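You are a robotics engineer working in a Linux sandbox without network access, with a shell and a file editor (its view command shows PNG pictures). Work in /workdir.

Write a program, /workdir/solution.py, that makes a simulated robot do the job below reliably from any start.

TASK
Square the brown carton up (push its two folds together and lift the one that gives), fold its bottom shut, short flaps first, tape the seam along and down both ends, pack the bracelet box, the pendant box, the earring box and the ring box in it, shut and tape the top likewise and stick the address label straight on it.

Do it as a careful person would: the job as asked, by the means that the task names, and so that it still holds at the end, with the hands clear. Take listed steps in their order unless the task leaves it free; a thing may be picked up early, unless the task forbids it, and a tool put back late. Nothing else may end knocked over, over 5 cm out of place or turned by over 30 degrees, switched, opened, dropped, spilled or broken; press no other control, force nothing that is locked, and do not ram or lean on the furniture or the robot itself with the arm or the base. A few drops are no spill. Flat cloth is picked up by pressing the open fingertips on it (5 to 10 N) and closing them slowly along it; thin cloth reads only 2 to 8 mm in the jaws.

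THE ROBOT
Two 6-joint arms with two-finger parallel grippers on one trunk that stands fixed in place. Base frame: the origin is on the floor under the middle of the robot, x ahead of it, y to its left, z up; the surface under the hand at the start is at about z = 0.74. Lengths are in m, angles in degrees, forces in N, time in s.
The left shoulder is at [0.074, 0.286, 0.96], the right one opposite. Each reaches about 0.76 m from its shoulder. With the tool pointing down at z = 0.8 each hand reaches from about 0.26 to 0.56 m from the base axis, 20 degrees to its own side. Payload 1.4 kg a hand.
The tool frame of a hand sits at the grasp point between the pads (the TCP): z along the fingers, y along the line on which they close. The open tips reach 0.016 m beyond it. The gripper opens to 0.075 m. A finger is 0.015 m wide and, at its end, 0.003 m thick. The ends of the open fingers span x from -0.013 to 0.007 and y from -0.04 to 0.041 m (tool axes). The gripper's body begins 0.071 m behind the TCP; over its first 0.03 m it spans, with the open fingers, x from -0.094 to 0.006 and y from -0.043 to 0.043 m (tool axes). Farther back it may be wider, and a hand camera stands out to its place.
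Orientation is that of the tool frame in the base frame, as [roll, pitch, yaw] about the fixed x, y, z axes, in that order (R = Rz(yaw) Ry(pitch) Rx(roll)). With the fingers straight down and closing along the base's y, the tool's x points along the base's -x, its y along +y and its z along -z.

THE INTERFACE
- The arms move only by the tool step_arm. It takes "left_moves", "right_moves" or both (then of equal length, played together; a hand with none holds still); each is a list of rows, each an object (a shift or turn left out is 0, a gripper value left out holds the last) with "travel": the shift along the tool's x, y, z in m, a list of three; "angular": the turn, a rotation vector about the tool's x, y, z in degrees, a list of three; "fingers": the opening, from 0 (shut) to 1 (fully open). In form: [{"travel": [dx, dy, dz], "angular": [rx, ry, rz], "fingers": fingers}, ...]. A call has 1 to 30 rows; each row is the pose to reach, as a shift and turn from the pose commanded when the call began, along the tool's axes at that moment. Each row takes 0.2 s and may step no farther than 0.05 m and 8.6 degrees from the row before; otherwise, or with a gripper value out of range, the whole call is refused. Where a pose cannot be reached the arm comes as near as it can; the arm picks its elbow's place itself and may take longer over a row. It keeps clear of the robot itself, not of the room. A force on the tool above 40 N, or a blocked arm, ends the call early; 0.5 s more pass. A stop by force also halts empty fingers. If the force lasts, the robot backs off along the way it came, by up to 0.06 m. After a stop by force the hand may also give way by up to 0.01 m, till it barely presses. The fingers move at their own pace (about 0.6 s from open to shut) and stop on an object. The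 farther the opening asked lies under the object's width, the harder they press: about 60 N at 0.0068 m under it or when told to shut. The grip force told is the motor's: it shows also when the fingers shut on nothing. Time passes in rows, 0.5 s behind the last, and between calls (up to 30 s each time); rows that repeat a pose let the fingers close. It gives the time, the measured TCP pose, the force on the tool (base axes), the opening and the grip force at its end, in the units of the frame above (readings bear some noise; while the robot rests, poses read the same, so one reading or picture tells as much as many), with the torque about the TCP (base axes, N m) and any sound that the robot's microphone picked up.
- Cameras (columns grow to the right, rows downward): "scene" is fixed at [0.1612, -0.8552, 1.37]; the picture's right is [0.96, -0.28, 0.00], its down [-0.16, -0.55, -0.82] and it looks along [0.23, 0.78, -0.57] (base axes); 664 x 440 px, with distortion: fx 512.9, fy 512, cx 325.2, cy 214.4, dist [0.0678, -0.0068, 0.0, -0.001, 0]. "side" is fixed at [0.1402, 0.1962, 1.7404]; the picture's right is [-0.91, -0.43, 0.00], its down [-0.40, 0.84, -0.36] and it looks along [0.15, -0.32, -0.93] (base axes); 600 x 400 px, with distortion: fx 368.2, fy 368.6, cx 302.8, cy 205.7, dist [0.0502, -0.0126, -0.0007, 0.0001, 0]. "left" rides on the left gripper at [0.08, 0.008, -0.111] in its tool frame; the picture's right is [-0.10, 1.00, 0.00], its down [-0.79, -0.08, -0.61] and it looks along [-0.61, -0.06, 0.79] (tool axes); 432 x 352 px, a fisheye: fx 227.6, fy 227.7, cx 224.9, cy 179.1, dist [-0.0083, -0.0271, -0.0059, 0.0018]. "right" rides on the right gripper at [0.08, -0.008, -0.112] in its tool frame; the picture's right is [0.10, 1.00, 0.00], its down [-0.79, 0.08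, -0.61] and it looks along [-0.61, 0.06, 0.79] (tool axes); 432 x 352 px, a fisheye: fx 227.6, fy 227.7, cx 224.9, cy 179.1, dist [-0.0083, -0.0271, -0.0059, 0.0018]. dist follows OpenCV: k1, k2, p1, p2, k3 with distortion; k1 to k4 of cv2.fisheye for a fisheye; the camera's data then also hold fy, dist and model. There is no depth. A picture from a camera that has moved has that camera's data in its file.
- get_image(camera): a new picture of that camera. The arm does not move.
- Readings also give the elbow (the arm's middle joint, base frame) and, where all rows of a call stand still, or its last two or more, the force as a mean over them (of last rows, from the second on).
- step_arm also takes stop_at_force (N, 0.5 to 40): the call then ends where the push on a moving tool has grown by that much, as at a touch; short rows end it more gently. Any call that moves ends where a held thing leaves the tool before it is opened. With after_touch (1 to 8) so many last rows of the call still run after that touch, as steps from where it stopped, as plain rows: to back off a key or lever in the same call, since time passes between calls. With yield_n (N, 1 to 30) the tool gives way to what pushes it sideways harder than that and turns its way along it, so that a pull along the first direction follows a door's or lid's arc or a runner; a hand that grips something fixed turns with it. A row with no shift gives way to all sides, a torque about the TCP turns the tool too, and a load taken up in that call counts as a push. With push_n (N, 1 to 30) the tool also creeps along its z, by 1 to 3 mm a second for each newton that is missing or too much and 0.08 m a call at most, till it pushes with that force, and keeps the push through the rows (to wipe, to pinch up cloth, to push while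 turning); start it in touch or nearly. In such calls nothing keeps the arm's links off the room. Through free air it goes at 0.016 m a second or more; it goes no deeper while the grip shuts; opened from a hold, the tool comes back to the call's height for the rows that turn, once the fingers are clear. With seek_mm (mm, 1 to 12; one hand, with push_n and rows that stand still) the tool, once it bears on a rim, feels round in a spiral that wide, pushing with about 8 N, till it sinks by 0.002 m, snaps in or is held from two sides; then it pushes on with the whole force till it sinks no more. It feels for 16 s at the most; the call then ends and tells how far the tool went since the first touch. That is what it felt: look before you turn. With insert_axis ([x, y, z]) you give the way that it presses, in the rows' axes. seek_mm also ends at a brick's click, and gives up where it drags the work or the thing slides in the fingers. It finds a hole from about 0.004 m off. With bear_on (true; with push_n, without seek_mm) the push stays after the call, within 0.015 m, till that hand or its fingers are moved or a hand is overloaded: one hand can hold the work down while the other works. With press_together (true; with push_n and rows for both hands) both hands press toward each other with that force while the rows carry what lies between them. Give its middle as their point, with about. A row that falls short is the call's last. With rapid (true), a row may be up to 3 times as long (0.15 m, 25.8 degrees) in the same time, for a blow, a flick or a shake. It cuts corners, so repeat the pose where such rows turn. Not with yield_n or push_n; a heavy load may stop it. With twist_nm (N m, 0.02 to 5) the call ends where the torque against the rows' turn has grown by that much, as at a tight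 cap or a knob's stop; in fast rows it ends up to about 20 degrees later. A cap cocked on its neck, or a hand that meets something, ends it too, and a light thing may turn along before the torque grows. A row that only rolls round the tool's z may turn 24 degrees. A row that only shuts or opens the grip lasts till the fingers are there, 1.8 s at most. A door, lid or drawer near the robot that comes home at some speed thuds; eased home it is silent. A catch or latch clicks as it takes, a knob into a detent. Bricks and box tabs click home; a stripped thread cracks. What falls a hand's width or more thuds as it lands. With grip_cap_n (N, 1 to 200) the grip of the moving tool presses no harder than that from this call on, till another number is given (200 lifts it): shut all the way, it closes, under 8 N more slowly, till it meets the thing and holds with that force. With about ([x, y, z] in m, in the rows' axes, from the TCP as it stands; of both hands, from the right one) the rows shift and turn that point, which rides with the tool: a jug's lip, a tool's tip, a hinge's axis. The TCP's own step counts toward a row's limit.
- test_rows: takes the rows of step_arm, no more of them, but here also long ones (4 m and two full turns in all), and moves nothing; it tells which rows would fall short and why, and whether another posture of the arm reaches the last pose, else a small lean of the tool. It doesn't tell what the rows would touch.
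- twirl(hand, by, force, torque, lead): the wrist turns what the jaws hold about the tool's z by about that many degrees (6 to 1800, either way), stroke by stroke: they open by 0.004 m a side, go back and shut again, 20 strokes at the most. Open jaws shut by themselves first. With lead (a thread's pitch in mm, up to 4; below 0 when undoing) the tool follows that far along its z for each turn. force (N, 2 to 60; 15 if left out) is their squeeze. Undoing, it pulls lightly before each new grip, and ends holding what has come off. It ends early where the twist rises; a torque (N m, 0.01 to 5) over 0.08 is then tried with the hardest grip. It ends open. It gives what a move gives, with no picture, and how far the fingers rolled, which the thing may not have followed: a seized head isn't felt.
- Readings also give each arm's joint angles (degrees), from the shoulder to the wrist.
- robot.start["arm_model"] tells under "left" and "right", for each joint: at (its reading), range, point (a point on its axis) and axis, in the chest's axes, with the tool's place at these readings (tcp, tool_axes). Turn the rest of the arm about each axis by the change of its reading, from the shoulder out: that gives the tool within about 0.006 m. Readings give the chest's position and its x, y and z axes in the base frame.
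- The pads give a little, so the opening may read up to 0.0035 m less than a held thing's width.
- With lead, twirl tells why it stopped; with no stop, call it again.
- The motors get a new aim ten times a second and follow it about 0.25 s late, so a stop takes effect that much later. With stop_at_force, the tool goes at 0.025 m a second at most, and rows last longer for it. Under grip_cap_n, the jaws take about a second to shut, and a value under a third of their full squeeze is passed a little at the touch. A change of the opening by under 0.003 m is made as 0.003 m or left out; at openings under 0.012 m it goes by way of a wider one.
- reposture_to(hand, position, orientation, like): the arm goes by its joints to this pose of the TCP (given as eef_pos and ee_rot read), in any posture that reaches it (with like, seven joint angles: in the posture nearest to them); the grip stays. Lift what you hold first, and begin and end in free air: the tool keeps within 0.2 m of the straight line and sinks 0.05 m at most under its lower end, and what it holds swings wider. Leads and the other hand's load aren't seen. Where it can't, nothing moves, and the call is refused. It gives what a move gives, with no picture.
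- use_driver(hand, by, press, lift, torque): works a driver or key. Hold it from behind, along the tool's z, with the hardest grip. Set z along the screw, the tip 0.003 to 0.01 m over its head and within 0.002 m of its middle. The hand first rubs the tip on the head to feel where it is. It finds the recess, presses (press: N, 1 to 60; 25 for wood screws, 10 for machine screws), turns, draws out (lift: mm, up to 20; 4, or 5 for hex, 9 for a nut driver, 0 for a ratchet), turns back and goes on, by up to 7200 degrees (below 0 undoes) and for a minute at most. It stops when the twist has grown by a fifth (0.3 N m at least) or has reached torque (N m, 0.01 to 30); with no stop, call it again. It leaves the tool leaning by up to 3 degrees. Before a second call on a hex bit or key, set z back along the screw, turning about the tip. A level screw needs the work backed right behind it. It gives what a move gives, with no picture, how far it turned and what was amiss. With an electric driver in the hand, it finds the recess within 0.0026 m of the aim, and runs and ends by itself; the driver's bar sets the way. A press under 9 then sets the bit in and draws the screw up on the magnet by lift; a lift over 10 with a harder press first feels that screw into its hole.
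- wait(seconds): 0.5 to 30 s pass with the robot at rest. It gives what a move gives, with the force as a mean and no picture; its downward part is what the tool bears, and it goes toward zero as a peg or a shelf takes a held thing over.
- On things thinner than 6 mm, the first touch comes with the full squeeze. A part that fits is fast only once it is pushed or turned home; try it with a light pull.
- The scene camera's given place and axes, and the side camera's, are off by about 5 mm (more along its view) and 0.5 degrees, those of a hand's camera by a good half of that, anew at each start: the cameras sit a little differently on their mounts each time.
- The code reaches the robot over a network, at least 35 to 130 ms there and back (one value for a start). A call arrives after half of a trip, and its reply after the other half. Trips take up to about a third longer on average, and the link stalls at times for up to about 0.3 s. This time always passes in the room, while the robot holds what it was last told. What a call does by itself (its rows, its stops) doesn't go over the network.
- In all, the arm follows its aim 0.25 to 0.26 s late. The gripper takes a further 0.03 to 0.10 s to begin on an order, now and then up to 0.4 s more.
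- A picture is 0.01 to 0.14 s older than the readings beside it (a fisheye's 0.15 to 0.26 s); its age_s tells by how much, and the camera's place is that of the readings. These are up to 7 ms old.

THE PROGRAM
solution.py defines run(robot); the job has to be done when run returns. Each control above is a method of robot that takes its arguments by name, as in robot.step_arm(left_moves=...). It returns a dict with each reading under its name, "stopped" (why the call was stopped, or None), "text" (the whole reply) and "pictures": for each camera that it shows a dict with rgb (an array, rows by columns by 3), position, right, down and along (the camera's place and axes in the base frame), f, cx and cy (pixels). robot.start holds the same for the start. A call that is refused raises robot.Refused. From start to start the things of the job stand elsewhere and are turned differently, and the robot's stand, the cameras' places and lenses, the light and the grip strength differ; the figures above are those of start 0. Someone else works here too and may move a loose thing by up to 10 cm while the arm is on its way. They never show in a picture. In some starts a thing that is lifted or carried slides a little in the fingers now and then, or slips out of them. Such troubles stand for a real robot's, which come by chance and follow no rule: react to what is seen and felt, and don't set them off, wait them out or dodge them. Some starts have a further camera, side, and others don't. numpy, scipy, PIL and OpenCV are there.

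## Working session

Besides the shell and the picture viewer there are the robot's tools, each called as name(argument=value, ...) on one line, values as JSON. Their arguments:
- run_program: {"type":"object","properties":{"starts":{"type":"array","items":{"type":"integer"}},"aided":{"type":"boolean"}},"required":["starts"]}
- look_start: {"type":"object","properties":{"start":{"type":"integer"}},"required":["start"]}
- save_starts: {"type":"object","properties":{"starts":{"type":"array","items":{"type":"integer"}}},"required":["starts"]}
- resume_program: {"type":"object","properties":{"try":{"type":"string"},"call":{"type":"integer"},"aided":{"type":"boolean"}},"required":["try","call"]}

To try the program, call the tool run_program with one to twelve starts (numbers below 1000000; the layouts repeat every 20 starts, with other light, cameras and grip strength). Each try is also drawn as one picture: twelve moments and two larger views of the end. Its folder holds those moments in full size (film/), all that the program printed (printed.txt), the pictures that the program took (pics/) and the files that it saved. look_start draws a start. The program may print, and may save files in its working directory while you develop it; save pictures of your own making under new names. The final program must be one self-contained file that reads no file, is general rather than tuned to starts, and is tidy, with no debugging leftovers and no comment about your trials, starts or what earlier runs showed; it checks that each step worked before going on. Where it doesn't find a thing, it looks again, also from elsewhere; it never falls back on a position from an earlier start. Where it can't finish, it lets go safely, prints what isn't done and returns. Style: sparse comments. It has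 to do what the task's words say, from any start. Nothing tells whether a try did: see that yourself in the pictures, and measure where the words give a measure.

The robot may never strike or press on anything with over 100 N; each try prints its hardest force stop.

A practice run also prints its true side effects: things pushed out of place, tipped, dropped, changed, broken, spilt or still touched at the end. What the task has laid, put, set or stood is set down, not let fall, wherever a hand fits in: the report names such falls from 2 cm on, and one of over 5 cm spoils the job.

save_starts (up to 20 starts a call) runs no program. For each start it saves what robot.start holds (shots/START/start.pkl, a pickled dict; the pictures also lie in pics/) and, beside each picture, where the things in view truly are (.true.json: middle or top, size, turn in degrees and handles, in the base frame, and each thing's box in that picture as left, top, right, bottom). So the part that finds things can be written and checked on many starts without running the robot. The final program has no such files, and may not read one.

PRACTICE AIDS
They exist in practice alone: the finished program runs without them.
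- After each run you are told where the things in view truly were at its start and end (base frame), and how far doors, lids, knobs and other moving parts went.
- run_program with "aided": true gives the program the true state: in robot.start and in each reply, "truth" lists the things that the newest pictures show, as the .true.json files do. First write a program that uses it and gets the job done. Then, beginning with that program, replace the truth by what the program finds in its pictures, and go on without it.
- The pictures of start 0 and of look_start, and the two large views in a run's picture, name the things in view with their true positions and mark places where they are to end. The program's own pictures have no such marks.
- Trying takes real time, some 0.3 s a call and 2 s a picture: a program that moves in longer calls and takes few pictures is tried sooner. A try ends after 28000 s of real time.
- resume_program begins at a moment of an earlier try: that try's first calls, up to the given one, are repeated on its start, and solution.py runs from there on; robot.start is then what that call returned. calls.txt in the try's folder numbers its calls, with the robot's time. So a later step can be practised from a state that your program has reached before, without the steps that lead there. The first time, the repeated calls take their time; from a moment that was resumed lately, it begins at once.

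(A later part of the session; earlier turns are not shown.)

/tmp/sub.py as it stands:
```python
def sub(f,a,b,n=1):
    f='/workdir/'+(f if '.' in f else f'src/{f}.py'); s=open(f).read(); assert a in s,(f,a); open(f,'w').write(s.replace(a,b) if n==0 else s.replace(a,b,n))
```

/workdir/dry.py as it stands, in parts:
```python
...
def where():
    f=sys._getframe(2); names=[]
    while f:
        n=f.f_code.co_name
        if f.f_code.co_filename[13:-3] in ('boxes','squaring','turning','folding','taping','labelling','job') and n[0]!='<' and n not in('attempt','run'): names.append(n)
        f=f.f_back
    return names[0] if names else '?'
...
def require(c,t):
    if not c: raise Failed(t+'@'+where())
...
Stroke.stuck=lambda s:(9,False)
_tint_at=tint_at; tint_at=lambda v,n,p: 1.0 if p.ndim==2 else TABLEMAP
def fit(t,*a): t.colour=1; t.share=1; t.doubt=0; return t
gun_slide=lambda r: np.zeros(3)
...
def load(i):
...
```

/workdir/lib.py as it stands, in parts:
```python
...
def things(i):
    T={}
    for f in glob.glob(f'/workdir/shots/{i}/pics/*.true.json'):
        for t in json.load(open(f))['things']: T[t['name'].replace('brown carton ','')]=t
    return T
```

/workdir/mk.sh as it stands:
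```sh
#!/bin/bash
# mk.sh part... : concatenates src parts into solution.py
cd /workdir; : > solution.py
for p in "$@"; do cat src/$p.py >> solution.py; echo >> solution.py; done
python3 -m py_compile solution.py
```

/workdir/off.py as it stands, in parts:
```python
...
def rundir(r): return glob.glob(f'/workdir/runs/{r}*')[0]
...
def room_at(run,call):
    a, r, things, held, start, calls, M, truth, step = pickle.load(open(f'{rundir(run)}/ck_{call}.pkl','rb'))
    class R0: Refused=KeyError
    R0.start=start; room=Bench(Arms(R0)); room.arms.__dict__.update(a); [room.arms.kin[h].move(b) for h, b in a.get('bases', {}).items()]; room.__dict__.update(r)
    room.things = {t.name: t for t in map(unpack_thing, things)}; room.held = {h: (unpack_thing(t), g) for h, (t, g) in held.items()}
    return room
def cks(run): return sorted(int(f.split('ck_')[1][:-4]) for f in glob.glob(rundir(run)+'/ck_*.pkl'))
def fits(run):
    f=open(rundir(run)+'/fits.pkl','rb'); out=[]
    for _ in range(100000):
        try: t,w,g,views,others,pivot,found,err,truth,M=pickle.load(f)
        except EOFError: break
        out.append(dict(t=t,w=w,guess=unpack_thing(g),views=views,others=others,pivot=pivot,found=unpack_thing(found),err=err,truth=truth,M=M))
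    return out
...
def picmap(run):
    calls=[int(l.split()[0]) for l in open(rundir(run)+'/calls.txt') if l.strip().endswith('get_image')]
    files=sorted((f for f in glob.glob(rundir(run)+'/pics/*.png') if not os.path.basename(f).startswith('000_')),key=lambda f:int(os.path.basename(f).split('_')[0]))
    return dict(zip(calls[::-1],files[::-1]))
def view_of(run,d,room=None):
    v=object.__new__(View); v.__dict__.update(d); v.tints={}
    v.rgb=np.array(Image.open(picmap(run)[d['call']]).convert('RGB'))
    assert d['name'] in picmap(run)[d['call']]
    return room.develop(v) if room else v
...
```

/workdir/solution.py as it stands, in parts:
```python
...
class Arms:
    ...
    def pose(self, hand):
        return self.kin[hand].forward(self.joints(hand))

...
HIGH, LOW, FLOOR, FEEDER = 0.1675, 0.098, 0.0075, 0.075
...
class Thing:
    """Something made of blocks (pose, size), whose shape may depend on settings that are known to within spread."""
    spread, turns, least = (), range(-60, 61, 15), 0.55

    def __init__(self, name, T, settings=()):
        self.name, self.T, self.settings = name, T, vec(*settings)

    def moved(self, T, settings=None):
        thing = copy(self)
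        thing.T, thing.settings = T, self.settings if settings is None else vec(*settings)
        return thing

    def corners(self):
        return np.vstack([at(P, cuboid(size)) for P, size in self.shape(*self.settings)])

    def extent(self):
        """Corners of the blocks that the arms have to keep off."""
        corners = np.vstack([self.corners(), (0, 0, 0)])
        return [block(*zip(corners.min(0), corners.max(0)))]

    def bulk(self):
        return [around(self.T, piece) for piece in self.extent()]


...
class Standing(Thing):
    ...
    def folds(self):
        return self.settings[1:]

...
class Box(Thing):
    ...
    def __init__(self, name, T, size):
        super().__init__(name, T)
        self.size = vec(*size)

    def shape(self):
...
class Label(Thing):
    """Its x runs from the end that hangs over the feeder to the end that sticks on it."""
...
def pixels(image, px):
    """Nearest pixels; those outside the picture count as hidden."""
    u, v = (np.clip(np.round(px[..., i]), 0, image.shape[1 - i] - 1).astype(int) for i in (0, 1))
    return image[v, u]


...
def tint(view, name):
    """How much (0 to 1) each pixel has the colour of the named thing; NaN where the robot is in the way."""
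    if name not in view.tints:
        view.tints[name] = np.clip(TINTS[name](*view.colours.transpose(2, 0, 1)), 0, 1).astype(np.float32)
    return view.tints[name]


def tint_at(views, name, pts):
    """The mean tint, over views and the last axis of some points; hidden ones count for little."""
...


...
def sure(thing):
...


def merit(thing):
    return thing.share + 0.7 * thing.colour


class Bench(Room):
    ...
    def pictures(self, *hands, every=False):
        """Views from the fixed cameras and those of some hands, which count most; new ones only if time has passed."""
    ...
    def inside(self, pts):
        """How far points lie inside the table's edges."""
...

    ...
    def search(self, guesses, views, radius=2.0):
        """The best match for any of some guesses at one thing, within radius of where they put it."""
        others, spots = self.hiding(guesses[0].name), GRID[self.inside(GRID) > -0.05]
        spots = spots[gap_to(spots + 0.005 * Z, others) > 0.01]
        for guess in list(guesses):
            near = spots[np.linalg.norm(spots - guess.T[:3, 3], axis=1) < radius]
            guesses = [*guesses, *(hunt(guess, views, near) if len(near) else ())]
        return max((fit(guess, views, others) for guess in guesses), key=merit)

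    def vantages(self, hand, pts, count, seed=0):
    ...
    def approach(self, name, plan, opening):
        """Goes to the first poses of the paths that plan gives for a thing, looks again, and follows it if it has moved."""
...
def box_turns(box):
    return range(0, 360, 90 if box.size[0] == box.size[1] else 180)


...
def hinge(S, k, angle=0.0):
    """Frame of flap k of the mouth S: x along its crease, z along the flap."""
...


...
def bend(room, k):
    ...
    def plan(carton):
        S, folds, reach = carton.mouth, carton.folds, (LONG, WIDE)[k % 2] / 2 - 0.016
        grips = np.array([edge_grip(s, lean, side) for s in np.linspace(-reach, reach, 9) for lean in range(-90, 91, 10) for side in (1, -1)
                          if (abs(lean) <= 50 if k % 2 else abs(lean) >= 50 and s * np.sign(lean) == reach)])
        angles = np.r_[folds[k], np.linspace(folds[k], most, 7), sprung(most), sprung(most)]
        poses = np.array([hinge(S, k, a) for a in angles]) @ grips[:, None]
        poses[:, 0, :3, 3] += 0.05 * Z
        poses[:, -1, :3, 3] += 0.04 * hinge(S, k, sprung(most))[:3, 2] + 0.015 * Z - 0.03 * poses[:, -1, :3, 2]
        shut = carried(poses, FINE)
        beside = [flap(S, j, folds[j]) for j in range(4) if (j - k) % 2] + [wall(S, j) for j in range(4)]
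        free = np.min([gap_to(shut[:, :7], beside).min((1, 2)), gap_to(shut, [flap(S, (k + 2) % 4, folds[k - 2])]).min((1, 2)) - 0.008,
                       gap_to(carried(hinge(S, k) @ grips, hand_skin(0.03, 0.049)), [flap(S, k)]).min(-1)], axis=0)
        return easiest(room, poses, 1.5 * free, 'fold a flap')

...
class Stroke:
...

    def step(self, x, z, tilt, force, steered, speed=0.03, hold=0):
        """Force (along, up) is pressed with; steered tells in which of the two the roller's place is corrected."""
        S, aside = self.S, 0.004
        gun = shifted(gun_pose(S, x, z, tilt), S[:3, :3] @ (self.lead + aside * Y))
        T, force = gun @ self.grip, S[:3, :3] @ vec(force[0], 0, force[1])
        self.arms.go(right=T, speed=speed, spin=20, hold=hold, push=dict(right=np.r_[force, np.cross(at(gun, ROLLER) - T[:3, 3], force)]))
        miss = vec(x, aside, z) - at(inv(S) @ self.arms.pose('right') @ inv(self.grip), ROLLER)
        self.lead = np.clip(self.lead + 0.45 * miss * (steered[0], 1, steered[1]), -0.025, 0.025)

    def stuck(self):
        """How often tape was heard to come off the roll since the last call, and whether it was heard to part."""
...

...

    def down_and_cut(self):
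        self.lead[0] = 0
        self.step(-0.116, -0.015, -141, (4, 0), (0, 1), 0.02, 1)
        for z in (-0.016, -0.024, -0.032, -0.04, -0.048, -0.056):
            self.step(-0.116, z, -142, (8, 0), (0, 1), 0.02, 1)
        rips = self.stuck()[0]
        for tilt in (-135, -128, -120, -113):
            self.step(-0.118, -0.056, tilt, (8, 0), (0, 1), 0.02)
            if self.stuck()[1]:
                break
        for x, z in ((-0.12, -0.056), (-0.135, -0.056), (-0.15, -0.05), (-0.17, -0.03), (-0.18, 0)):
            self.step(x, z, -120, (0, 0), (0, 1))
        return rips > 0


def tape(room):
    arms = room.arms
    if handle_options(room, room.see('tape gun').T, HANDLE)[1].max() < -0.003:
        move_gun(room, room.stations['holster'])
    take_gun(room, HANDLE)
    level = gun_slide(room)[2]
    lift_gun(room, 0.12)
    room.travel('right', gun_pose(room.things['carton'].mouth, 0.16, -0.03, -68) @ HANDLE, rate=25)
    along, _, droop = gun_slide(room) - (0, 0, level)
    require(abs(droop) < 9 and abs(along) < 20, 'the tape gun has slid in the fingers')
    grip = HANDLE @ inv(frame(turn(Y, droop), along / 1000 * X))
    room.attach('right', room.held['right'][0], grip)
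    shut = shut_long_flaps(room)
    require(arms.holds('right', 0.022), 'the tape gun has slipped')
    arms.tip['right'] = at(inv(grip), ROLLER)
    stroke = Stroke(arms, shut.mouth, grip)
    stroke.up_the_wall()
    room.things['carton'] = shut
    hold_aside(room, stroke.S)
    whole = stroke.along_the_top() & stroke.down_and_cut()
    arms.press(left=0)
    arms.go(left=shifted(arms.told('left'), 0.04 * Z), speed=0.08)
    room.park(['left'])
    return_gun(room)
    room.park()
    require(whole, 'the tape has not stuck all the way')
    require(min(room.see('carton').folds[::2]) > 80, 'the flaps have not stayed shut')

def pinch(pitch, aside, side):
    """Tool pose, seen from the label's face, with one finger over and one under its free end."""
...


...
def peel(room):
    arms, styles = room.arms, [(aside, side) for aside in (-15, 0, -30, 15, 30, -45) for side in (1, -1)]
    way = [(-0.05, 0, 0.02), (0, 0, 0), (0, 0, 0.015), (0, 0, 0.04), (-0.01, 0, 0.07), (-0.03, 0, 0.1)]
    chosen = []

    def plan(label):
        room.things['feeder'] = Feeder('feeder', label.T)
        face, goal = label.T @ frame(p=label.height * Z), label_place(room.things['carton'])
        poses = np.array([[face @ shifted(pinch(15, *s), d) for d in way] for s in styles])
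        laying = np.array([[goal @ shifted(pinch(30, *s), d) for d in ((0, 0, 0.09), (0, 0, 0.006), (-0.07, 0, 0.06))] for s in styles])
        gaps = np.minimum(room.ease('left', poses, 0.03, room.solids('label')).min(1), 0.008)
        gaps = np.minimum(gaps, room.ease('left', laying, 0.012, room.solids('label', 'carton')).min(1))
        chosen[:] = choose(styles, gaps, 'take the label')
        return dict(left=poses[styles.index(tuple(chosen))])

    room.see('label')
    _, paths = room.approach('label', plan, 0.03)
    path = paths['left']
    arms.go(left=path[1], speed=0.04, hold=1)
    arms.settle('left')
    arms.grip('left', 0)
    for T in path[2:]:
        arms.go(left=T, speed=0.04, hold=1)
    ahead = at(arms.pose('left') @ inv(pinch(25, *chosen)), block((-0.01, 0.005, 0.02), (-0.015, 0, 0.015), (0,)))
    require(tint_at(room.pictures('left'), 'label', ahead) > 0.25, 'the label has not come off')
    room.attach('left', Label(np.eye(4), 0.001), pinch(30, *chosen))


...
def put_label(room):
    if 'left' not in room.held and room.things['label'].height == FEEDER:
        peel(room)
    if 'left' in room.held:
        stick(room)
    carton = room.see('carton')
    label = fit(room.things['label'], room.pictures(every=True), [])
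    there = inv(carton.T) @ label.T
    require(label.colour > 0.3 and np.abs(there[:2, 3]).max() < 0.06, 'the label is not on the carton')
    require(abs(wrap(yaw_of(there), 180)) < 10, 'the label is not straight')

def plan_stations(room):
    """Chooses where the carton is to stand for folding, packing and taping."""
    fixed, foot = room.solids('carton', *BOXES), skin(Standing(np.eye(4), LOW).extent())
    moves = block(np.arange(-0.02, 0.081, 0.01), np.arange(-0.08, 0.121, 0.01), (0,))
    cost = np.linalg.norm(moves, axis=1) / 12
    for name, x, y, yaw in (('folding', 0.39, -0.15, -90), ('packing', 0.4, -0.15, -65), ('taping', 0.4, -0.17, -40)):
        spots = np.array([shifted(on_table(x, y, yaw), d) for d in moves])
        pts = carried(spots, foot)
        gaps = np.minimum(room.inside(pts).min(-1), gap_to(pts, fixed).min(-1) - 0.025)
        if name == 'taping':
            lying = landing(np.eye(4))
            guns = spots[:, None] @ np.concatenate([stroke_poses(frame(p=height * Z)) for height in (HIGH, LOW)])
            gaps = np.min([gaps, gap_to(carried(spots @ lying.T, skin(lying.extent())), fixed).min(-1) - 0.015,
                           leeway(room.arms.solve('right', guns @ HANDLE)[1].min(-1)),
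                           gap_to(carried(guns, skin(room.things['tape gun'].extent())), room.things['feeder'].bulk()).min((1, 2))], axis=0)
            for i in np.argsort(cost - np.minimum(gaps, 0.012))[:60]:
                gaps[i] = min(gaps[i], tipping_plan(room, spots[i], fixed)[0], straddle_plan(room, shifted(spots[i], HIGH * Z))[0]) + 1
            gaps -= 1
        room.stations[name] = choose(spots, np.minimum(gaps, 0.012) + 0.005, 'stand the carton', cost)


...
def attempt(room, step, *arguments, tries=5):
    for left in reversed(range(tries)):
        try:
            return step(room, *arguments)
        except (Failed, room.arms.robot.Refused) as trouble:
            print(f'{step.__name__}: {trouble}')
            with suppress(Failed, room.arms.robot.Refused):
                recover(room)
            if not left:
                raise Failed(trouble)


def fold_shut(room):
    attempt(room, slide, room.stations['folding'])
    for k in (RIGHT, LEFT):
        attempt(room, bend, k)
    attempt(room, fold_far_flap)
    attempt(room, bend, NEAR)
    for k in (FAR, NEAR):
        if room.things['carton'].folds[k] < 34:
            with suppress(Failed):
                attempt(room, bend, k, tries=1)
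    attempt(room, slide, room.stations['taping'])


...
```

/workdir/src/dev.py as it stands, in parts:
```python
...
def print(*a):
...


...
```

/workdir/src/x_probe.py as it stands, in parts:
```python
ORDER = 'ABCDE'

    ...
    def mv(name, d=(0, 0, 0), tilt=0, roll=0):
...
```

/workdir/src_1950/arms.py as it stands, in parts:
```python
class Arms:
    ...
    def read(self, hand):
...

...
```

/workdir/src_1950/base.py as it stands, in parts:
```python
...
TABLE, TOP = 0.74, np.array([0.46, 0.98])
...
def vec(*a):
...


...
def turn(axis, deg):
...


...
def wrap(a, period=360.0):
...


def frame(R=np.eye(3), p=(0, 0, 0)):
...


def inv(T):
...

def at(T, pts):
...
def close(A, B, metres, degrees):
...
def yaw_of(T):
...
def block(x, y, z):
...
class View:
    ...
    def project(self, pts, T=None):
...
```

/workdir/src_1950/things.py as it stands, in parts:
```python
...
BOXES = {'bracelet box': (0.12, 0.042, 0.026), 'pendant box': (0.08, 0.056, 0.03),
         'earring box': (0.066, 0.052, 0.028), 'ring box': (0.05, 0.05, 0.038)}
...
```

resume_program(try="081_start40", call=375, aided=true)

```text
start 40: the program ran to its end; ended at 613 s after 14 calls; force stops 0; side effects: parcel back bottom is still touched; parcel gun is still touched; picture: runs/082_start40/film.png
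truly, at the start (base frame, m): brown carton middle [0.32, -0.175, 0.742], turned -82.0 degrees; bracelet box middle [0.547, -0.076, 0.753], turned 70.0 degrees; brown carton inside top [0.278, -0.181, 0.813], turned -82.0 degrees; pendant box middle [0.292, 0.188, 0.755], turned 79.0 degrees; earring box middle [0.271, -0.025, 0.754], turned -85.0 degrees; ring box middle [0.353, 0.105, 0.759], turned -112.0 degrees; address label middle [0.505, 0.125, 0.815], turned -80.0 degrees; brown carton left wall middle [0.316, -0.145, 0.748], turned to 2.0 degrees (shut 90.0, open 0.0); brown carton back wall middle [0.338, -0.314, 0.751], turned to 178.0 degrees (shut 90.0, open 0.0); brown carton left top flap middle [0.395, -0.134, 0.748], turned to 0.0 degrees (shut 90.0, open 0.0); brown carton front top flap middle [0.403, -0.164, 0.742], turned to 0.0 degrees (shut 90.0, open 0.0); brown carton left bottom flap middle [0.236, -0.156, 0.748], turned to 0.0 degrees (shut 90.0, open 0.0); brown carton front bottom flap middle [0.237, -0.186, 0.742], turned to 0.0 degrees (shut 90.0, open 0.0); brown carton back top flap middle [0.421, -0.302, 0.751], turned to 0.0 degrees (shut 90.0, open 0.0); brown carton back bottom flap middle [0.255, -0.325, 0.751], turned to 0.0 degrees (shut 90.0, open 0.0); brown carton right wall middle [0.342, -0.344, 0.744], turned to 2.0 degrees (shut 90.0, open 0.0)
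truly, at the end (base frame, m): brown carton middle [0.347, -0.231, 0.859], turned -37.0 degrees; bracelet box middle [0.438, 0.224, 0.753], turned 59.0 degrees; brown carton inside top [0.39, -0.174, 0.901], turned -37.0 degrees; pendant box middle [0.292, 0.188, 0.755], turned 79.0 degrees; earring box middle [0.263, 0.003, 0.754], turned 179.0 degrees; ring box middle [0.353, 0.105, 0.759], turned -112.0 degrees; address label middle [0.505, 0.125, 0.815], turned -80.0 degrees; brown carton back bottom flap middle [0.417, -0.149, 0.907], turned to 90.3 degrees (shut 90.0, open 0.0); brown carton back wall middle [0.438, -0.121, 0.859], turned to 92.7 degrees (shut 90.0, open 0.0); red tape gun middle [0.246, -0.036, 0.993], turned -41.0 degrees; brown carton right bottom flap middle [0.446, -0.215, 0.903], turned to 90.0 degrees (shut 90.0, open 0.0); brown carton front bottom flap middle [0.368, -0.203, 0.907], turned to 90.2 degrees (shut 90.0, open 0.0); brown carton left bottom flap middle [0.339, -0.137, 0.903], turned to 90.0 degrees (shut 90.0, open 0.0); brown carton right wall middle [0.474, -0.237, 0.859], turned to 87.3 degrees (shut 90.0, open 0.0); brown carton back top flap middle [0.438, -0.121, 0.775], turned to 1.2 degrees (shut 90.0, open 0.0); brown carton left wall middle [0.311, -0.114, 0.859], turned to 87.3 degrees (shut 90.0, open 0.0)
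truly, parts that move: brown carton left wall turns from 90 (shut) to 0 (open) degrees: 2 at the start, 2 to 135 on the way, 87.3 at the end; brown carton back wall turns from 90 (shut) to 0 (open) degrees: 178 at the start, 45 to 178 on the way, 92.7 at the end; brown carton left top flap turns from 90 (shut) to 0 (open) degrees: 0 at the start, 0 to 0 on the way, 0 at the end; brown carton front top flap turns from 90 (shut) to 0 (open) degrees: 0 at the start, -0.1 to 1.5 on the way, 0.6 at the end; brown carton left bottom flap turns from 90 (shut) to 0 (open) degrees: 0 at the start, -3.9 to 133.4 on the way, 90 at the end; brown carton front bottom flap turns from 90 (shut) to 0 (open) degrees: 0 at the start, -1.7 to 90.3 on the way, 90.2 at the end; brown carton back top flap turns from 90 (shut) to 0 (open) degrees: 0 at the start, -0.7 to 3.2 on the way, 1.2 at the end; brown carton back bottom flap turns from 90 (shut) to 0 (open) degrees: 0 at the start, -2.1 to 90.3 on the way, 90.3 at the end
side- (0, -0.006, 0) 0 [ 0.212 -0.006  1.013] [ 0.  6. -2.] ['heard: rip'] [([0.345, -0.228, 0.859], -38.0)]
side- (0, -0.006, 0) 0 [ 0.208 -0.01   1.011] [-0.  9. -3.] [] [([0.345, -0.228, 0.859], -38.0)]
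back (0, 0.012, 0) 0 [ 0.211 -0.008  1.01 ] [-7. -0. -2.] [] [([0.345, -0.229, 0.859], -38.0)]
side+ (0, 0.008, 0) 0 [ 0.216 -0.005  1.005] [-7. -3. -5.] ['heard: rip'] [([0.345, -0.229, 0.859], -38.0)]
back (0, -0.008, 0) 0 [ 0.215 -0.005  1.006] [-1.  6. -7.] [] [([0.345, -0.229, 0.859], -38.0)]
tilt (0, 0, 0) -4 [0.21 0.   1.  ] [-2.  2.  0.] [] [([0.345, -0.229, 0.859], -38.0)]
tilt (0, 0, 0) -4 [0.204 0.006 0.99 ] [-2.  3. -0.] [] [([0.345, -0.229, 0.859], -38.0)]
back (0, 0, 0) 8 [ 0.212 -0.007  1.004] [-4.  3. -9.] [] [([0.346, -0.231, 0.859], -37.0)]
push (0.004, 0, 0) 0 [ 0.214 -0.008  1.005] [-6.  5. -8.] [] [([0.346, -0.231, 0.859], -37.0)]
push (0.004, 0, 0) 0 [ 0.215 -0.008  1.008] [-7.  8. -7.] [] [([0.347, -0.231, 0.859], -37.0)]
push (0.004, 0, 0) 0 [ 0.218 -0.008  1.01 ] [-8.  9. -5.] [] [([0.347, -0.231, 0.859], -37.0)]
back (-0.012, 0, 0) 0 [ 0.215 -0.008  1.007] [ 0. -2. -4.] [] [([0.347, -0.231, 0.859], -37.0)]
up (0, 0, 0.012) 0 [ 0.213 -0.006  1.009] [ 1.  2. -9.] [] [([0.347, -0.231, 0.859], -37.0)]
down (0, 0, -0.012) 0 [ 0.214 -0.006  1.01 ] [-2.  1. -0.] [] [([0.347, -0.231, 0.859], -37.0)]
```

```bash
cd /workdir; python3 - <<'E'
s=open('src/x_probe.py').read()
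s=s.replace("ORDER = 'ABCDE'","ORDER = 'GDHI'")
s+="""        if v == 'G': mv('still')
        if v == 'H':
            for _ in range(3): mv('down', (0, 0, -0.008))
        if v == 'I': mv('side-', (0, -0.008, 0)); mv('side+', (0, 0.016, 0))
"""
open('src/x_probe.py','w').write(s)
E
./mk.sh $(cat PARTS) x_probe
```

```text
(no output)
```

```bash
cd /workdir; cp -r src src_2143; cat > /tmp/e3.py <<'E'
exec(open('/tmp/sub.py').read())
sub('taping','''    def step(self, x, z, tilt, force, steered, speed=0.03, hold=0):
        """Force (along, up) is pressed with; steered tells in which of the two the roller's place is corrected."""
        S, aside = self.S, 0.004
''','''    def step(self, x, z, tilt, force, steered, speed=0.03, hold=0, sway=0.0):
        """Force (along, up) is pressed with; steered tells in which of the two the roller's place is corrected."""
        S, aside = self.S, 0.004 + sway
''')
sub('taping','''    def down_and_cut(self):
        self.lead[0] = 0
''','''    def down_and_cut(self):
        """Rolls down the end wall, rubbing sideways wherever the tape is not heard to follow, and cuts it off."""
        self.lead[0] = rips = 0
''')
sub('taping','''        for z in (-0.016, -0.024, -0.032, -0.04, -0.048, -0.056):
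            self.step(-0.116, z, -142, (8, 0), (0, 1), 0.02, 1)
        rips = self.stuck()[0]
''','''        for z, due in ((-0.016, 1), (-0.024, 1), (-0.032, 2), (-0.04, 2), (-0.048, 3), (-0.056, 3)):
            for sway in (0, -0.007, 0.007, -0.011):
                self.step(-0.116, z, -142, (9 if sway else 8, 0), (0, 1), 0.02, 1, sway)
                rips += self.stuck()[0]
                if rips >= due:
                    break
''')
sub('taping','        return rips > 0\n','        return rips > 1\n')
sub('taping','''    level = gun_slide(room)[2]
''','''    bias = 0.25 * gun_slide(room)[2] - 1.5  # some of the droop that shows while the gun lies flat is the camera's
''')
sub('taping','(0, 0, level)','(0, 0, bias)')
sub('folding','''        poses[:, 0, :3, 3] += 0.05 * Z
''','''        poses[:, 0, :3, 3] += 0.05 * hinge(S, k, max(folds[k], 0))[:3, 2]
''')
sub('job','folds[k] < 34','folds[k] < 27')
sub('job','''def plan_stations(room):''','''PATIENCE = 2100  # s, after which no further step is begun


def plan_stations(room):''')
sub('job','''    for left in reversed(range(tries)):
''','''    for left in reversed(range(tries)):
        require(room.arms.reply['time'] < PATIENCE, 'the job takes too long')
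''')
sub('labelling','''    _, paths = room.approach('label', plan, 0.03)''','''    label, paths = room.approach('label', plan, 0.03)''')
sub('labelling','''    ahead = at(arms.pose('left') @ inv(pinch(25, *chosen)), block((-0.01, 0.005, 0.02), (-0.015, 0, 0.015), (0,)))
    require(tint_at(room.pictures('left'), 'label', ahead) > 0.25, 'the label has not come off')
''','''    bed = at(label.T, block((0.015, 0.028, 0.04), (-0.018, 0, 0.018), (FEEDER,)))
    require(tint_at(room.pictures('left')[-1:], 'label', bed) < 0.3, 'the label has not come off')
''')
sub('labelling','''    label = fit(room.things['label'], room.pictures(every=True), [])
    there = inv(carton.T) @ label.T
''','''    label, unused = (fit(guess, room.pictures(every=True), []) for guess in (room.things['label'], Label(room.things['feeder'].T, FEEDER)))
    there = inv(carton.T) @ label.T
    if label.colour <= 0.3 and sure(unused):
        room.things['label'] = unused
''')
sub('things','''    spread, turns, least = (), range(-60, 61, 15), 0.55
''','''    spread, turns, least, period = (), range(-60, 61, 15), 0.55, 360
''')
sub('things','''    def corners(self):''','''    def facing(self, T):
        """The same thing, turned by as many of its periods as bring it nearest to T."""
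        spin = yaw_of(self.T) - yaw_of(T)
        return self.moved(self.T @ frame(turn(Z, wrap(spin, self.period) - spin)))

    def corners(self):''')
sub('things','''        self.size = vec(*size)
''','''        self.size, self.period = vec(*size), 90 if size[0] == size[1] else 180
''')
sub('boxes','range(0, 360, 90 if box.size[0] == box.size[1] else 180)','range(0, 360, box.period)')
sub('bench','''        return max((fit(guess, views, others) for guess in guesses), key=merit)
''','''        believed = guesses[0].T
        found = [fit(guess, views, others).facing(believed) for guess in guesses]
        return max(found, key=lambda t: merit(t) + 0.1 * close(t.T, believed, 0.02, 10) - 0.4 * (self.inside(t.T[:3, 3]) < 0.005))
''')
E
python3 /tmp/e3.py; grep -n -A3 'def wrap\|^def close' src/base.py; cat src/survey.py | sed -n 25,61p; cat > /tmp/t6.py <<'E'
exec(open('/workdir/off.py').read())
for s in (50,40,44,46,53,55,57,47,49,58):
    run=f'081_start{s}'; F=fits(run); room=room_at(run,cks(run)[-2])
    f=[f for f in F if f['w']=='peel' and f['found'].share>0.6][-1]; label=f['found']
    L=[l for l in open(rundir(run)+'/log.txt') if ' peel l(' in l]; call=int(L[-1].split()[2]) if s!=50 else 854
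    pm=picmap(run); c=[k for k in sorted(pm) if k>call and 'left' in pm[k]][0]
    d=[v for v in f['views'] if v['name']=='left'][0]; v0=view_of(run,d,room)
    j=json.load(open(pm[c][:-4]+'.json')); j0=json.load(open(pm[d['call']][:-4]+'.json'))
    P=lambda j: frame(np.column_stack([j['right'],j['down'],j['along']]),j['position'])
    d2=dict(d,call=c,T=d['T']@inv(P(j0))@P(j)); v=view_of(run,d2,room)
    bed=at(label.T,block((0.015,0.028,0.04),(-0.018,0,0.018),(FEEDER,)))
    print(s,'before %.2f after %.2f'%(tint_at([v0],'label',bed),tint_at([v],'label',bed)),np.isfinite(pixels(tint(v,'label'),v.project(bed))).sum())
run='081_start48'; F=fits(run); room=room_at(run,cks(run)[-2])
for name,t in (('earring box',943),('ring box',1026)):
    f=[f for f in F if abs(f['t']-t)<1 and f['found'].name==name][1]; vs=[view_of(run,d,room) for d in f['views']]
    g=Box(name,f['guess'].T,f['guess'].size); r=room.search([g],vs,0.13); print(name,g.T[:2,3],yaw_of(g.T),r.T[:2,3],yaw_of(r.T),r.share,r.colour,sure(r))
E
(python3 /tmp/t6.py > /tmp/t6.txt 2>&1 &  sed -i 's/^Stroke.stuck=.*/Stroke.stuck=lambda s:(9,False)/; s/1.0 if p.ndim==2 else TABLEMAP/0.0 if p.ndim==2 else TABLEMAP/' dry.py; python3 dry.py 5 2>&1 | cut -c1-600; wait); cat /tmp/t6.txt; ./mk.sh $(cat PARTS); grep -nE 'open\(|pickle|truth|start [0-9]' solution.py
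```

```text
45:def wrap(a, period=360.0):
46-    return (a + period / 2) % period - period / 2
47-
48-
--
87:def close(A, B, metres, degrees):
88-    return (apart(A, B) < vec(metres, degrees)).all()
89-
90-
            arms.swing(**{hand: q}, hold=1)
            views.append(arms.look(hand))
            arms.learn(hand)
        arms.swing(**{hand: room.parking[hand]}, hold=1)
    then, now = (fit(flat, pictures, []).T for pictures in (before, room.pictures()))
    require(close(then, now, 0.004, 1.5), 'the carton was moved meanwhile')
    images, F = [brownness(arms, view) for view in views], flat.T
    for reaches, least in (((30, 20, 12, 7, 4, 3), 0.6), ((12, 7, 4, 3), 0.5)):
        sightings = []
        for view, image in zip(views, images):
            T, information, share = locate_camera(arms.placed(view), image, at(F, pts), dirs @ F[:3, :3].T, reaches)
            if share > least and apart(T, view.T)[0] < 0.06:
                sightings.append((view.name, view.readings.get(view.name, [None])[0], inv(F) @ T, information))
        require(sightings, 'the carton is not seen well enough')
        F = calibrate(arms, sightings, F)
    require(all(sum(s[0] == hand for s in sightings) > 2 for hand in HANDS), 'the hands cannot be calibrated')
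    room.things['carton'], room.latest = flat.moved(F), {}
    return [room.develop(arms.placed(view)) for view in views]


def take_stock(room):
    """Finds everything that the job needs."""
    views, somewhere = survey(room), on_table(0.4, 0.1, 0)
    views += room.pictures(*HANDS)
    for view in views:
        view.doubt = 1.5
    room.map_table(views)
    for thing in [Gun('tape gun', on_table(0.4, -0.45, 0)), Label(somewhere, FEEDER)] + [Box(n, somewhere, s) for n, s in BOXES.items()]:
        found = room.search([thing], views)
        if not sure(found):
            views += room.look_round(at(thing.T, cuboid((0.3, 0.3, 0))), len(views))
            found = room.search([thing], views)
        require(sure(found), f'the {thing.name} cannot be found')
        room.things[thing.name] = found
        if thing.name == 'label':
            room.things['feeder'] = Feeder('feeder', found.T)
    room.map_table(views)
5 [ 0.46 -0.12] sim 960s cpu 12s tap>53,-53,27 bra>61,-30,-120 pen>53,-30,60 ear>36,-35,150 tap>55,-49,7
50 before 0.81 after 0.00 9
40 before 0.83 after 0.00 9
44 before 0.83 after 0.00 9
46 before 0.83 after 0.00 9
53 before 0.83 after 0.00 9
55 before 0.53 after 0.00 9
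57 before 0.83 after 0.00 9
47 before 0.83 after 0.00 9
49 before 0.83 after 0.00 9
58 before 0.83 after 0.00 9
earring box [0.335 0.177] -59.44336385248559 [0.266 0.292] -89.31089862537496 0.7602436572684184 0.49009577224129125 True
ring box [0.296 0.078] -167.8315854904216 [0.298 0.07 ] 104.0374310402768 0.7280217443150584 0.5061255395412445 True
1602:def prise_open(room, lower, force):
1666:            prise_open(room, lower, force)
```

```bash
cd /workdir; cat /tmp/sub.py; diff -r src_2143 src | grep -E '^(diff|>)' | cut -c1-150; cat > /tmp/t7.py <<'E'
exec(open('/workdir/off.py').read())
run='081_start48'; room=room_at(run,cks(run)[-2]); print(room.middle, TOP, room.inside(vec(0.266,0.292,0)))
E
python3 /tmp/t7.py
```

```text
def sub(f,a,b,n=1):
    f='/workdir/'+(f if '.' in f else f'src/{f}.py'); s=open(f).read(); assert a in s,(f,a); open(f,'w').write(s.replace(a,b) if n==0 else s.replace(a,b,n))
diff -r src_2143/bench.py src/bench.py
>         believed = guesses[0].T
>         found = [fit(guess, views, others).facing(believed) for guess in guesses]
>         return max(found, key=lambda t: merit(t) + 0.1 * close(t.T, believed, 0.02, 10) - 0.4 * (self.inside(t.T[:3, 3]) < 0.005))
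diff -r src_2143/boxes.py src/boxes.py
>     return range(0, 360, box.period)
diff -r src_2143/folding.py src/folding.py
>         poses[:, 0, :3, 3] += 0.05 * hinge(S, k, max(folds[k], 0))[:3, 2]
diff -r src_2143/job.py src/job.py
> PATIENCE = 2100  # s, after which no further step is begun
> 
> 
>         require(room.arms.reply['time'] < PATIENCE, 'the job takes too long')
>         if room.things['carton'].folds[k] < 27:
diff -r src_2143/labelling.py src/labelling.py
>     label, paths = room.approach('label', plan, 0.03)
>     bed = at(label.T, block((0.015, 0.028, 0.04), (-0.018, 0, 0.018), (FEEDER,)))
>     require(tint_at(room.pictures('left')[-1:], 'label', bed) < 0.3, 'the label has not come off')
>     label, unused = (fit(guess, room.pictures(every=True), []) for guess in (room.things['label'], Label(room.things['feeder'].T, FEEDER)))
>     if label.colour <= 0.3 and sure(unused):
>         room.things['label'] = unused
diff -r src_2143/taping.py src/taping.py
>     def step(self, x, z, tilt, force, steered, speed=0.03, hold=0, sway=0.0):
>         S, aside = self.S, 0.004 + sway
>         """Rolls down the end wall, rubbing sideways wherever the tape is not heard to follow, and cuts it off."""
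>         self.lead[0] = rips = 0
>         for z, due in ((-0.016, 1), (-0.024, 1), (-0.032, 2), (-0.04, 2), (-0.048, 3), (-0.056, 3)):
>             for sway in (0, -0.007, 0.007, -0.011):
>                 self.step(-0.116, z, -142, (9 if sway else 8, 0), (0, 1), 0.02, 1, sway)
>                 rips += self.stuck()[0]
>                 if rips >= due:
>                     break
>         return rips > 1
>     bias = 0.25 * gun_slide(room)[2] - 1.5  # some of the droop that shows while the gun lies flat is the camera's
>     along, _, droop = gun_slide(room) - (0, 0, bias)
diff -r src_2143/things.py src/things.py
>     spread, turns, least, period = (), range(-60, 61, 15), 0.55, 360
>     def facing(self, T):
>         """The same thing, turned by as many of its periods as bring it nearest to T."""
>         spin = yaw_of(self.T) - yaw_of(T)
>         return self.moved(self.T @ frame(turn(Z, wrap(spin, self.period) - spin)))
> 
>         self.size, self.period = vec(*size), 90 if size[0] == size[1] else 180
[ 0.47 -0.18] [0.46 0.98] 0.01800000000000096
```

```bash
cd /workdir; cat > /tmp/t8.py <<'E'
exec(open('/workdir/off.py').read())
for s in (48,40,44,46,50,53,55,57,41,47,49,58):
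    F=fits(f'081_start{s}'); by={}
    for f in F:
        if isinstance(f['found'],Box) and f['w']!='take_stock': by.setdefault((round(f['t']),f['found'].name),[]).append(f)
    for (t,n),fs in by.items():
        best=max(fs,key=lambda f:merit(f['found']))
        if tuple(best['found'].size)!=BOXES[n]:
            up=[merit(f['found']) for f in fs if tuple(f['found'].size)==BOXES[n]]
            print(s,t,n[:4],best['w'],best['found'].size,'%.2f up %.2f'%(merit(best['found']),max(up,default=0)),best['err'] and best['err'][2])
E
timeout 40 python3 /tmp/t8.py | head -40; grep -A6 'def holds' src/arms.py
```

```text
48 1018 ring pack [0.05  0.038 0.05 ] 1.42 up 1.39 z0.759 tilt0
48 1026 ring take [0.05  0.038 0.05 ] 1.08 up 0.00 z0.759 tilt0
48 1032 ring take [0.05  0.038 0.05 ] 1.17 up 0.00 z0.759 tilt0
48 1038 ring take [0.05  0.038 0.05 ] 1.14 up 0.00 z0.759 tilt0
48 1044 ring take [0.05  0.038 0.05 ] 1.16 up 0.00 z0.759 tilt0
48 1060 ring pack [0.05  0.038 0.05 ] 1.33 up 0.00 z0.759 tilt0
48 1066 ring take [0.05  0.038 0.05 ] 1.09 up 0.00 z0.759 tilt0
48 1073 ring take [0.05  0.038 0.05 ] 1.10 up 0.00 z0.759 tilt0
48 1081 ring take [0.05  0.038 0.05 ] 1.12 up 0.00 z0.759 tilt0
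48 1087 ring take [0.05  0.038 0.05 ] 1.10 up 0.00 z0.759 tilt0
48 1102 ring pack [0.05  0.038 0.05 ] 1.36 up 0.00 z0.759 tilt0
48 1106 ring take [0.05  0.038 0.05 ] 1.18 up 0.00 z0.759 tilt0
48 1112 ring take [0.05  0.038 0.05 ] 1.12 up 0.00 z0.759 tilt0
48 1120 ring take [0.05  0.038 0.05 ] 1.12 up 0.00 z0.759 tilt0
48 1125 ring take [0.05  0.038 0.05 ] 1.16 up 0.00 z0.759 tilt0
48 1140 ring pack [0.05  0.038 0.05 ] 1.33 up 0.00 z0.759 tilt0
48 1147 ring take [0.05  0.038 0.05 ] 1.16 up 0.00 z0.759 tilt0
48 1153 ring take [0.05  0.038 0.05 ] 1.13 up 0.00 z0.759 tilt0
48 1161 ring take [0.05  0.038 0.05 ] 1.20 up 0.00 z0.759 tilt0
48 1170 ring take [0.05  0.038 0.05 ] 1.18 up 0.00 z0.759 tilt0
48 1185 ring pack [0.05  0.038 0.05 ] 1.38 up 0.00 z0.759 tilt0
48 1189 ring take [0.05  0.038 0.05 ] 1.19 up 0.00 z0.759 tilt0
48 1195 ring take [0.05  0.038 0.05 ] 1.17 up 0.00 z0.759 tilt0
48 1201 ring take [0.05  0.038 0.05 ] 1.18 up 0.00 z0.759 tilt0
48 1209 ring take [0.05  0.038 0.05 ] 1.17 up 0.00 z0.759 tilt0
40 123 pend clear [0.08  0.03  0.056] 1.01 up 0.88 z0.755 tilt0
50 773 pend pack [0.08  0.03  0.056] 1.32 up 1.18 z0.755 tilt0
    def holds(self, hand, thickness):
        return max(0.001, thickness - 0.006) < self.width(hand) < thickness + 0.005

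    def look(self, camera):
        view = View(self.robot.get_image(camera=camera)['pictures'][camera])
        view.name, view.readings = camera, {h: (self.joints(h) - self.offset[h], self.width(h)) for h in HANDS}
        return self.placed(view)
```

```bash
cd /workdir; cat /tmp/sub.py; cat PARTS; grep -n "def search" -A75 src/bench.py; grep -n "def see" -A75 src/bench.py
```

```text
def sub(f,a,b,n=1):
    f='/workdir/'+(f if '.' in f else f'src/{f}.py'); s=open(f).read(); assert a in s,(f,a); open(f,'w').write(s.replace(a,b) if n==0 else s.replace(a,b,n))
base arms vision things seeing room bench survey boxes squaring turning folding taping labelling job
52:    def search(self, guesses, views, radius=2.0):
53-        """The best match for any of some guesses at one thing, within radius of where they put it."""
54-        others, spots = self.hiding(guesses[0].name), GRID[self.inside(GRID) > -0.05]
55-        spots = spots[gap_to(spots + 0.005 * Z, others) > 0.01]
56-        for guess in list(guesses):
57-            near = spots[np.linalg.norm(spots - guess.T[:3, 3], axis=1) < radius]
58-            guesses = [*guesses, *(hunt(guess, views, near) if len(near) else ())]
59-        believed = guesses[0].T
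60-        found = [fit(guess, views, others).facing(believed) for guess in guesses]
61-        return max(found, key=lambda t: merit(t) + 0.1 * close(t.T, believed, 0.02, 10) - 0.4 * (self.inside(t.T[:3, 3]) < 0.005))
62-
63-    def vantages(self, hand, pts, count, seed=0):
64-        """Varied postures, well above the table, from which a hand's camera sees some points."""
65-        arms, middle = self.arms, pts.mean(0)
66-        view = View(arms.robot.start['pictures'][hand])
67-        view.name, view.hands, view.T = hand, {hand: (None, 0.075)}, arms.mount[hand]
68-        shown = np.pad(~robot_mask(arms, view)[15:-15, 15:-15], 15)
69-        bearing = np.degrees(np.arctan2(*(middle - arms.kin[hand].points[0])[1::-1])) * arms.kin[hand].axes[0, 2]
70-        q = np.random.default_rng(seed).uniform((bearing - 35, -5, 50, 15, 50, -85), (bearing + 15, 55, 120, 82, 130, 85), (3000, 6))
71-        corners = carried(arms.kin[hand].posed(q)[0], np.vstack(hand_shape(0.075)))
72-        low, high = corners.min(1), corners.max(1)
73-        q = q[(np.abs(low[:, 2] - 0.922 - 0.3 * (middle[2] - TABLE)) < 0.047) & (low[:, 0] > 0.17) & (high[:, 0] < min(middle[0] + 0.17, 0.64))]
74-        q = q[self.gaps(hand, q, 0.075, self.solids() + self.arm(other(hand))) > 0.02]
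75-        if not len(q):
76-            return []
77-        cameras = arms.kin[hand].posed(q)[0] @ arms.mount[hand]
78-        seen = pixels(shown, view.project(carried(np.linalg.inv(cameras), pts), np.eye(4))).mean(1)
79-        pool = q[np.argsort(0.5 * np.linalg.norm(cameras[:, :3, 3] - middle, axis=1) - seen)[:max(count, len(q) // 5)]]
80-        chosen = [pool[0]]
81-        for _ in range(count - 1):
82-            gap = np.min([np.linalg.norm((pool - q) / vec(15, 20, 25, 20, 20, 50), axis=1) for q in chosen], axis=0)
83-            chosen.append(pool[gap.argmax()])
84-        return sorted(chosen, key=lambda q: q[5])
85-
86-    def look_round(self, pts, seed):
87-        """Views of some points from new places, and then with the arms out of the way."""
88-        views, free = [], [hand for hand in HANDS if hand not in self.held]
89-        self.park(free)
90-        for hand in free:
91-            for q in self.vantages(hand, pts, 2, seed):
92-                self.travel(hand, q)
93-                views.append(self.develop(self.arms.look(hand)))
94-            self.park([hand])
95-        return views + self.pictures(every=True)
96-
97-    def glimpse(self, name, *hands):
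98-        """Whether a thing is about where and as it is believed to be; the belief is refined if so."""
99-        for every in (False, True):
100-            found = fit(self.things[name], self.pictures(*hands, every=every), self.hiding(name))
101-            if sure(found) and (every or found.share > 0.75 and found.doubt < 0.003):
102-                self.things[name] = found
103-                return True
104-        return False
105-
106-    def see(self, name, *hands, instead=()):
107-        """Finds a thing where it is believed to be, else nearby or as one of instead, else from other viewpoints."""
108-        guesses = [self.things[name], *instead]
109-        if self.glimpse(name, *hands) and self.things[name].share > 0.75:
110-            return self.things[name]
111-        found = self.search(guesses, self.pictures(*hands, every=True), 0.13)
112-        for seed, pts in enumerate((at(guesses[0].T, cuboid((0.2, 0.2, 0))), GRID[15:50:8, 15:105:10].reshape(-1, 3))):
113-            if not sure(found):
114-                found = self.search(guesses, self.look_round(pts, seed))
115-        require(sure(found), f'the {name} cannot be found')
116-        self.things[name] = found
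117-        return found
118-
119-    def go_to(self, poses, opening):
120-        self.park([hand for hand in HANDS if hand not in poses and hand not in self.held])
121-        for hand, T in poses.items():
122-            self.travel(hand, T, None if hand in self.held else opening)
123-        self.arms.settle(*poses)
124-
125-    def approach(self, name, plan, opening):
126-        """Goes to the first poses of the paths that plan gives for a thing, looks again, and follows it if it has moved."""
127-        arms = self.arms
106:    def see(self, name, *hands, instead=()):
107-        """Finds a thing where it is believed to be, else nearby or as one of instead, else from other viewpoints."""
108-        guesses = [self.things[name], *instead]
109-        if self.glimpse(name, *hands) and self.things[name].share > 0.75:
110-            return self.things[name]
111-        found = self.search(guesses, self.pictures(*hands, every=True), 0.13)
112-        for seed, pts in enumerate((at(guesses[0].T, cuboid((0.2, 0.2, 0))), GRID[15:50:8, 15:105:10].reshape(-1, 3))):
113-            if not sure(found):
114-                found = self.search(guesses, self.look_round(pts, seed))
115-        require(sure(found), f'the {name} cannot be found')
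116-        self.things[name] = found
117-        return found
118-
119-    def go_to(self, poses, opening):
120-        self.park([hand for hand in HANDS if hand not in poses and hand not in self.held])
121-        for hand, T in poses.items():
122-            self.travel(hand, T, None if hand in self.held else opening)
123-        self.arms.settle(*poses)
124-
125-    def approach(self, name, plan, opening):
126-        """Goes to the first poses of the paths that plan gives for a thing, looks again, and follows it if it has moved."""
127-        arms = self.arms
128-        for tries in range(4):
129-            planned = self.things[name]
130-            paths = plan(planned)
131-            self.go_to({hand: path[0] for hand, path in paths.items()}, opening)
132-            there = {hand: arms.told(hand) for hand in paths}
133-            seen = self.see(name, *paths)
134-            paths = {hand: seen.T @ inv(planned.T) @ np.array(path) for hand, path in paths.items()}
135-            slack = min(arms.solve(hand, path[1:])[1].min(initial=0) for hand, path in paths.items())
136-            if close(seen.T, planned.T, 0.015, 7) and slack > -4 - 2 * tries:
137-                if not all(close(arms.told(hand), T, 0.002, 1) for hand, T in there.items()):
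138-                    self.go_to(there, opening)
139-                return seen, {hand: list(path) for hand, path in paths.items()}
140-        raise Failed(f'the {name} does not stay where it was seen')
141-
142:    def seen_grip(self, hand):
143-        """How a hand is seen to hold its thing, which may have slid or turned between the pads."""
144-        (thing, grip), T = self.held[hand], self.arms.pose(hand)
145-        found = fit(thing.moved(T @ inv(grip)), self.pictures(hand), [], T @ frame(turn(X, 90)))
146-        return inv(found.T) @ T if sure(found) and close(found.T, T @ inv(grip), 0.025, 11) else grip
```

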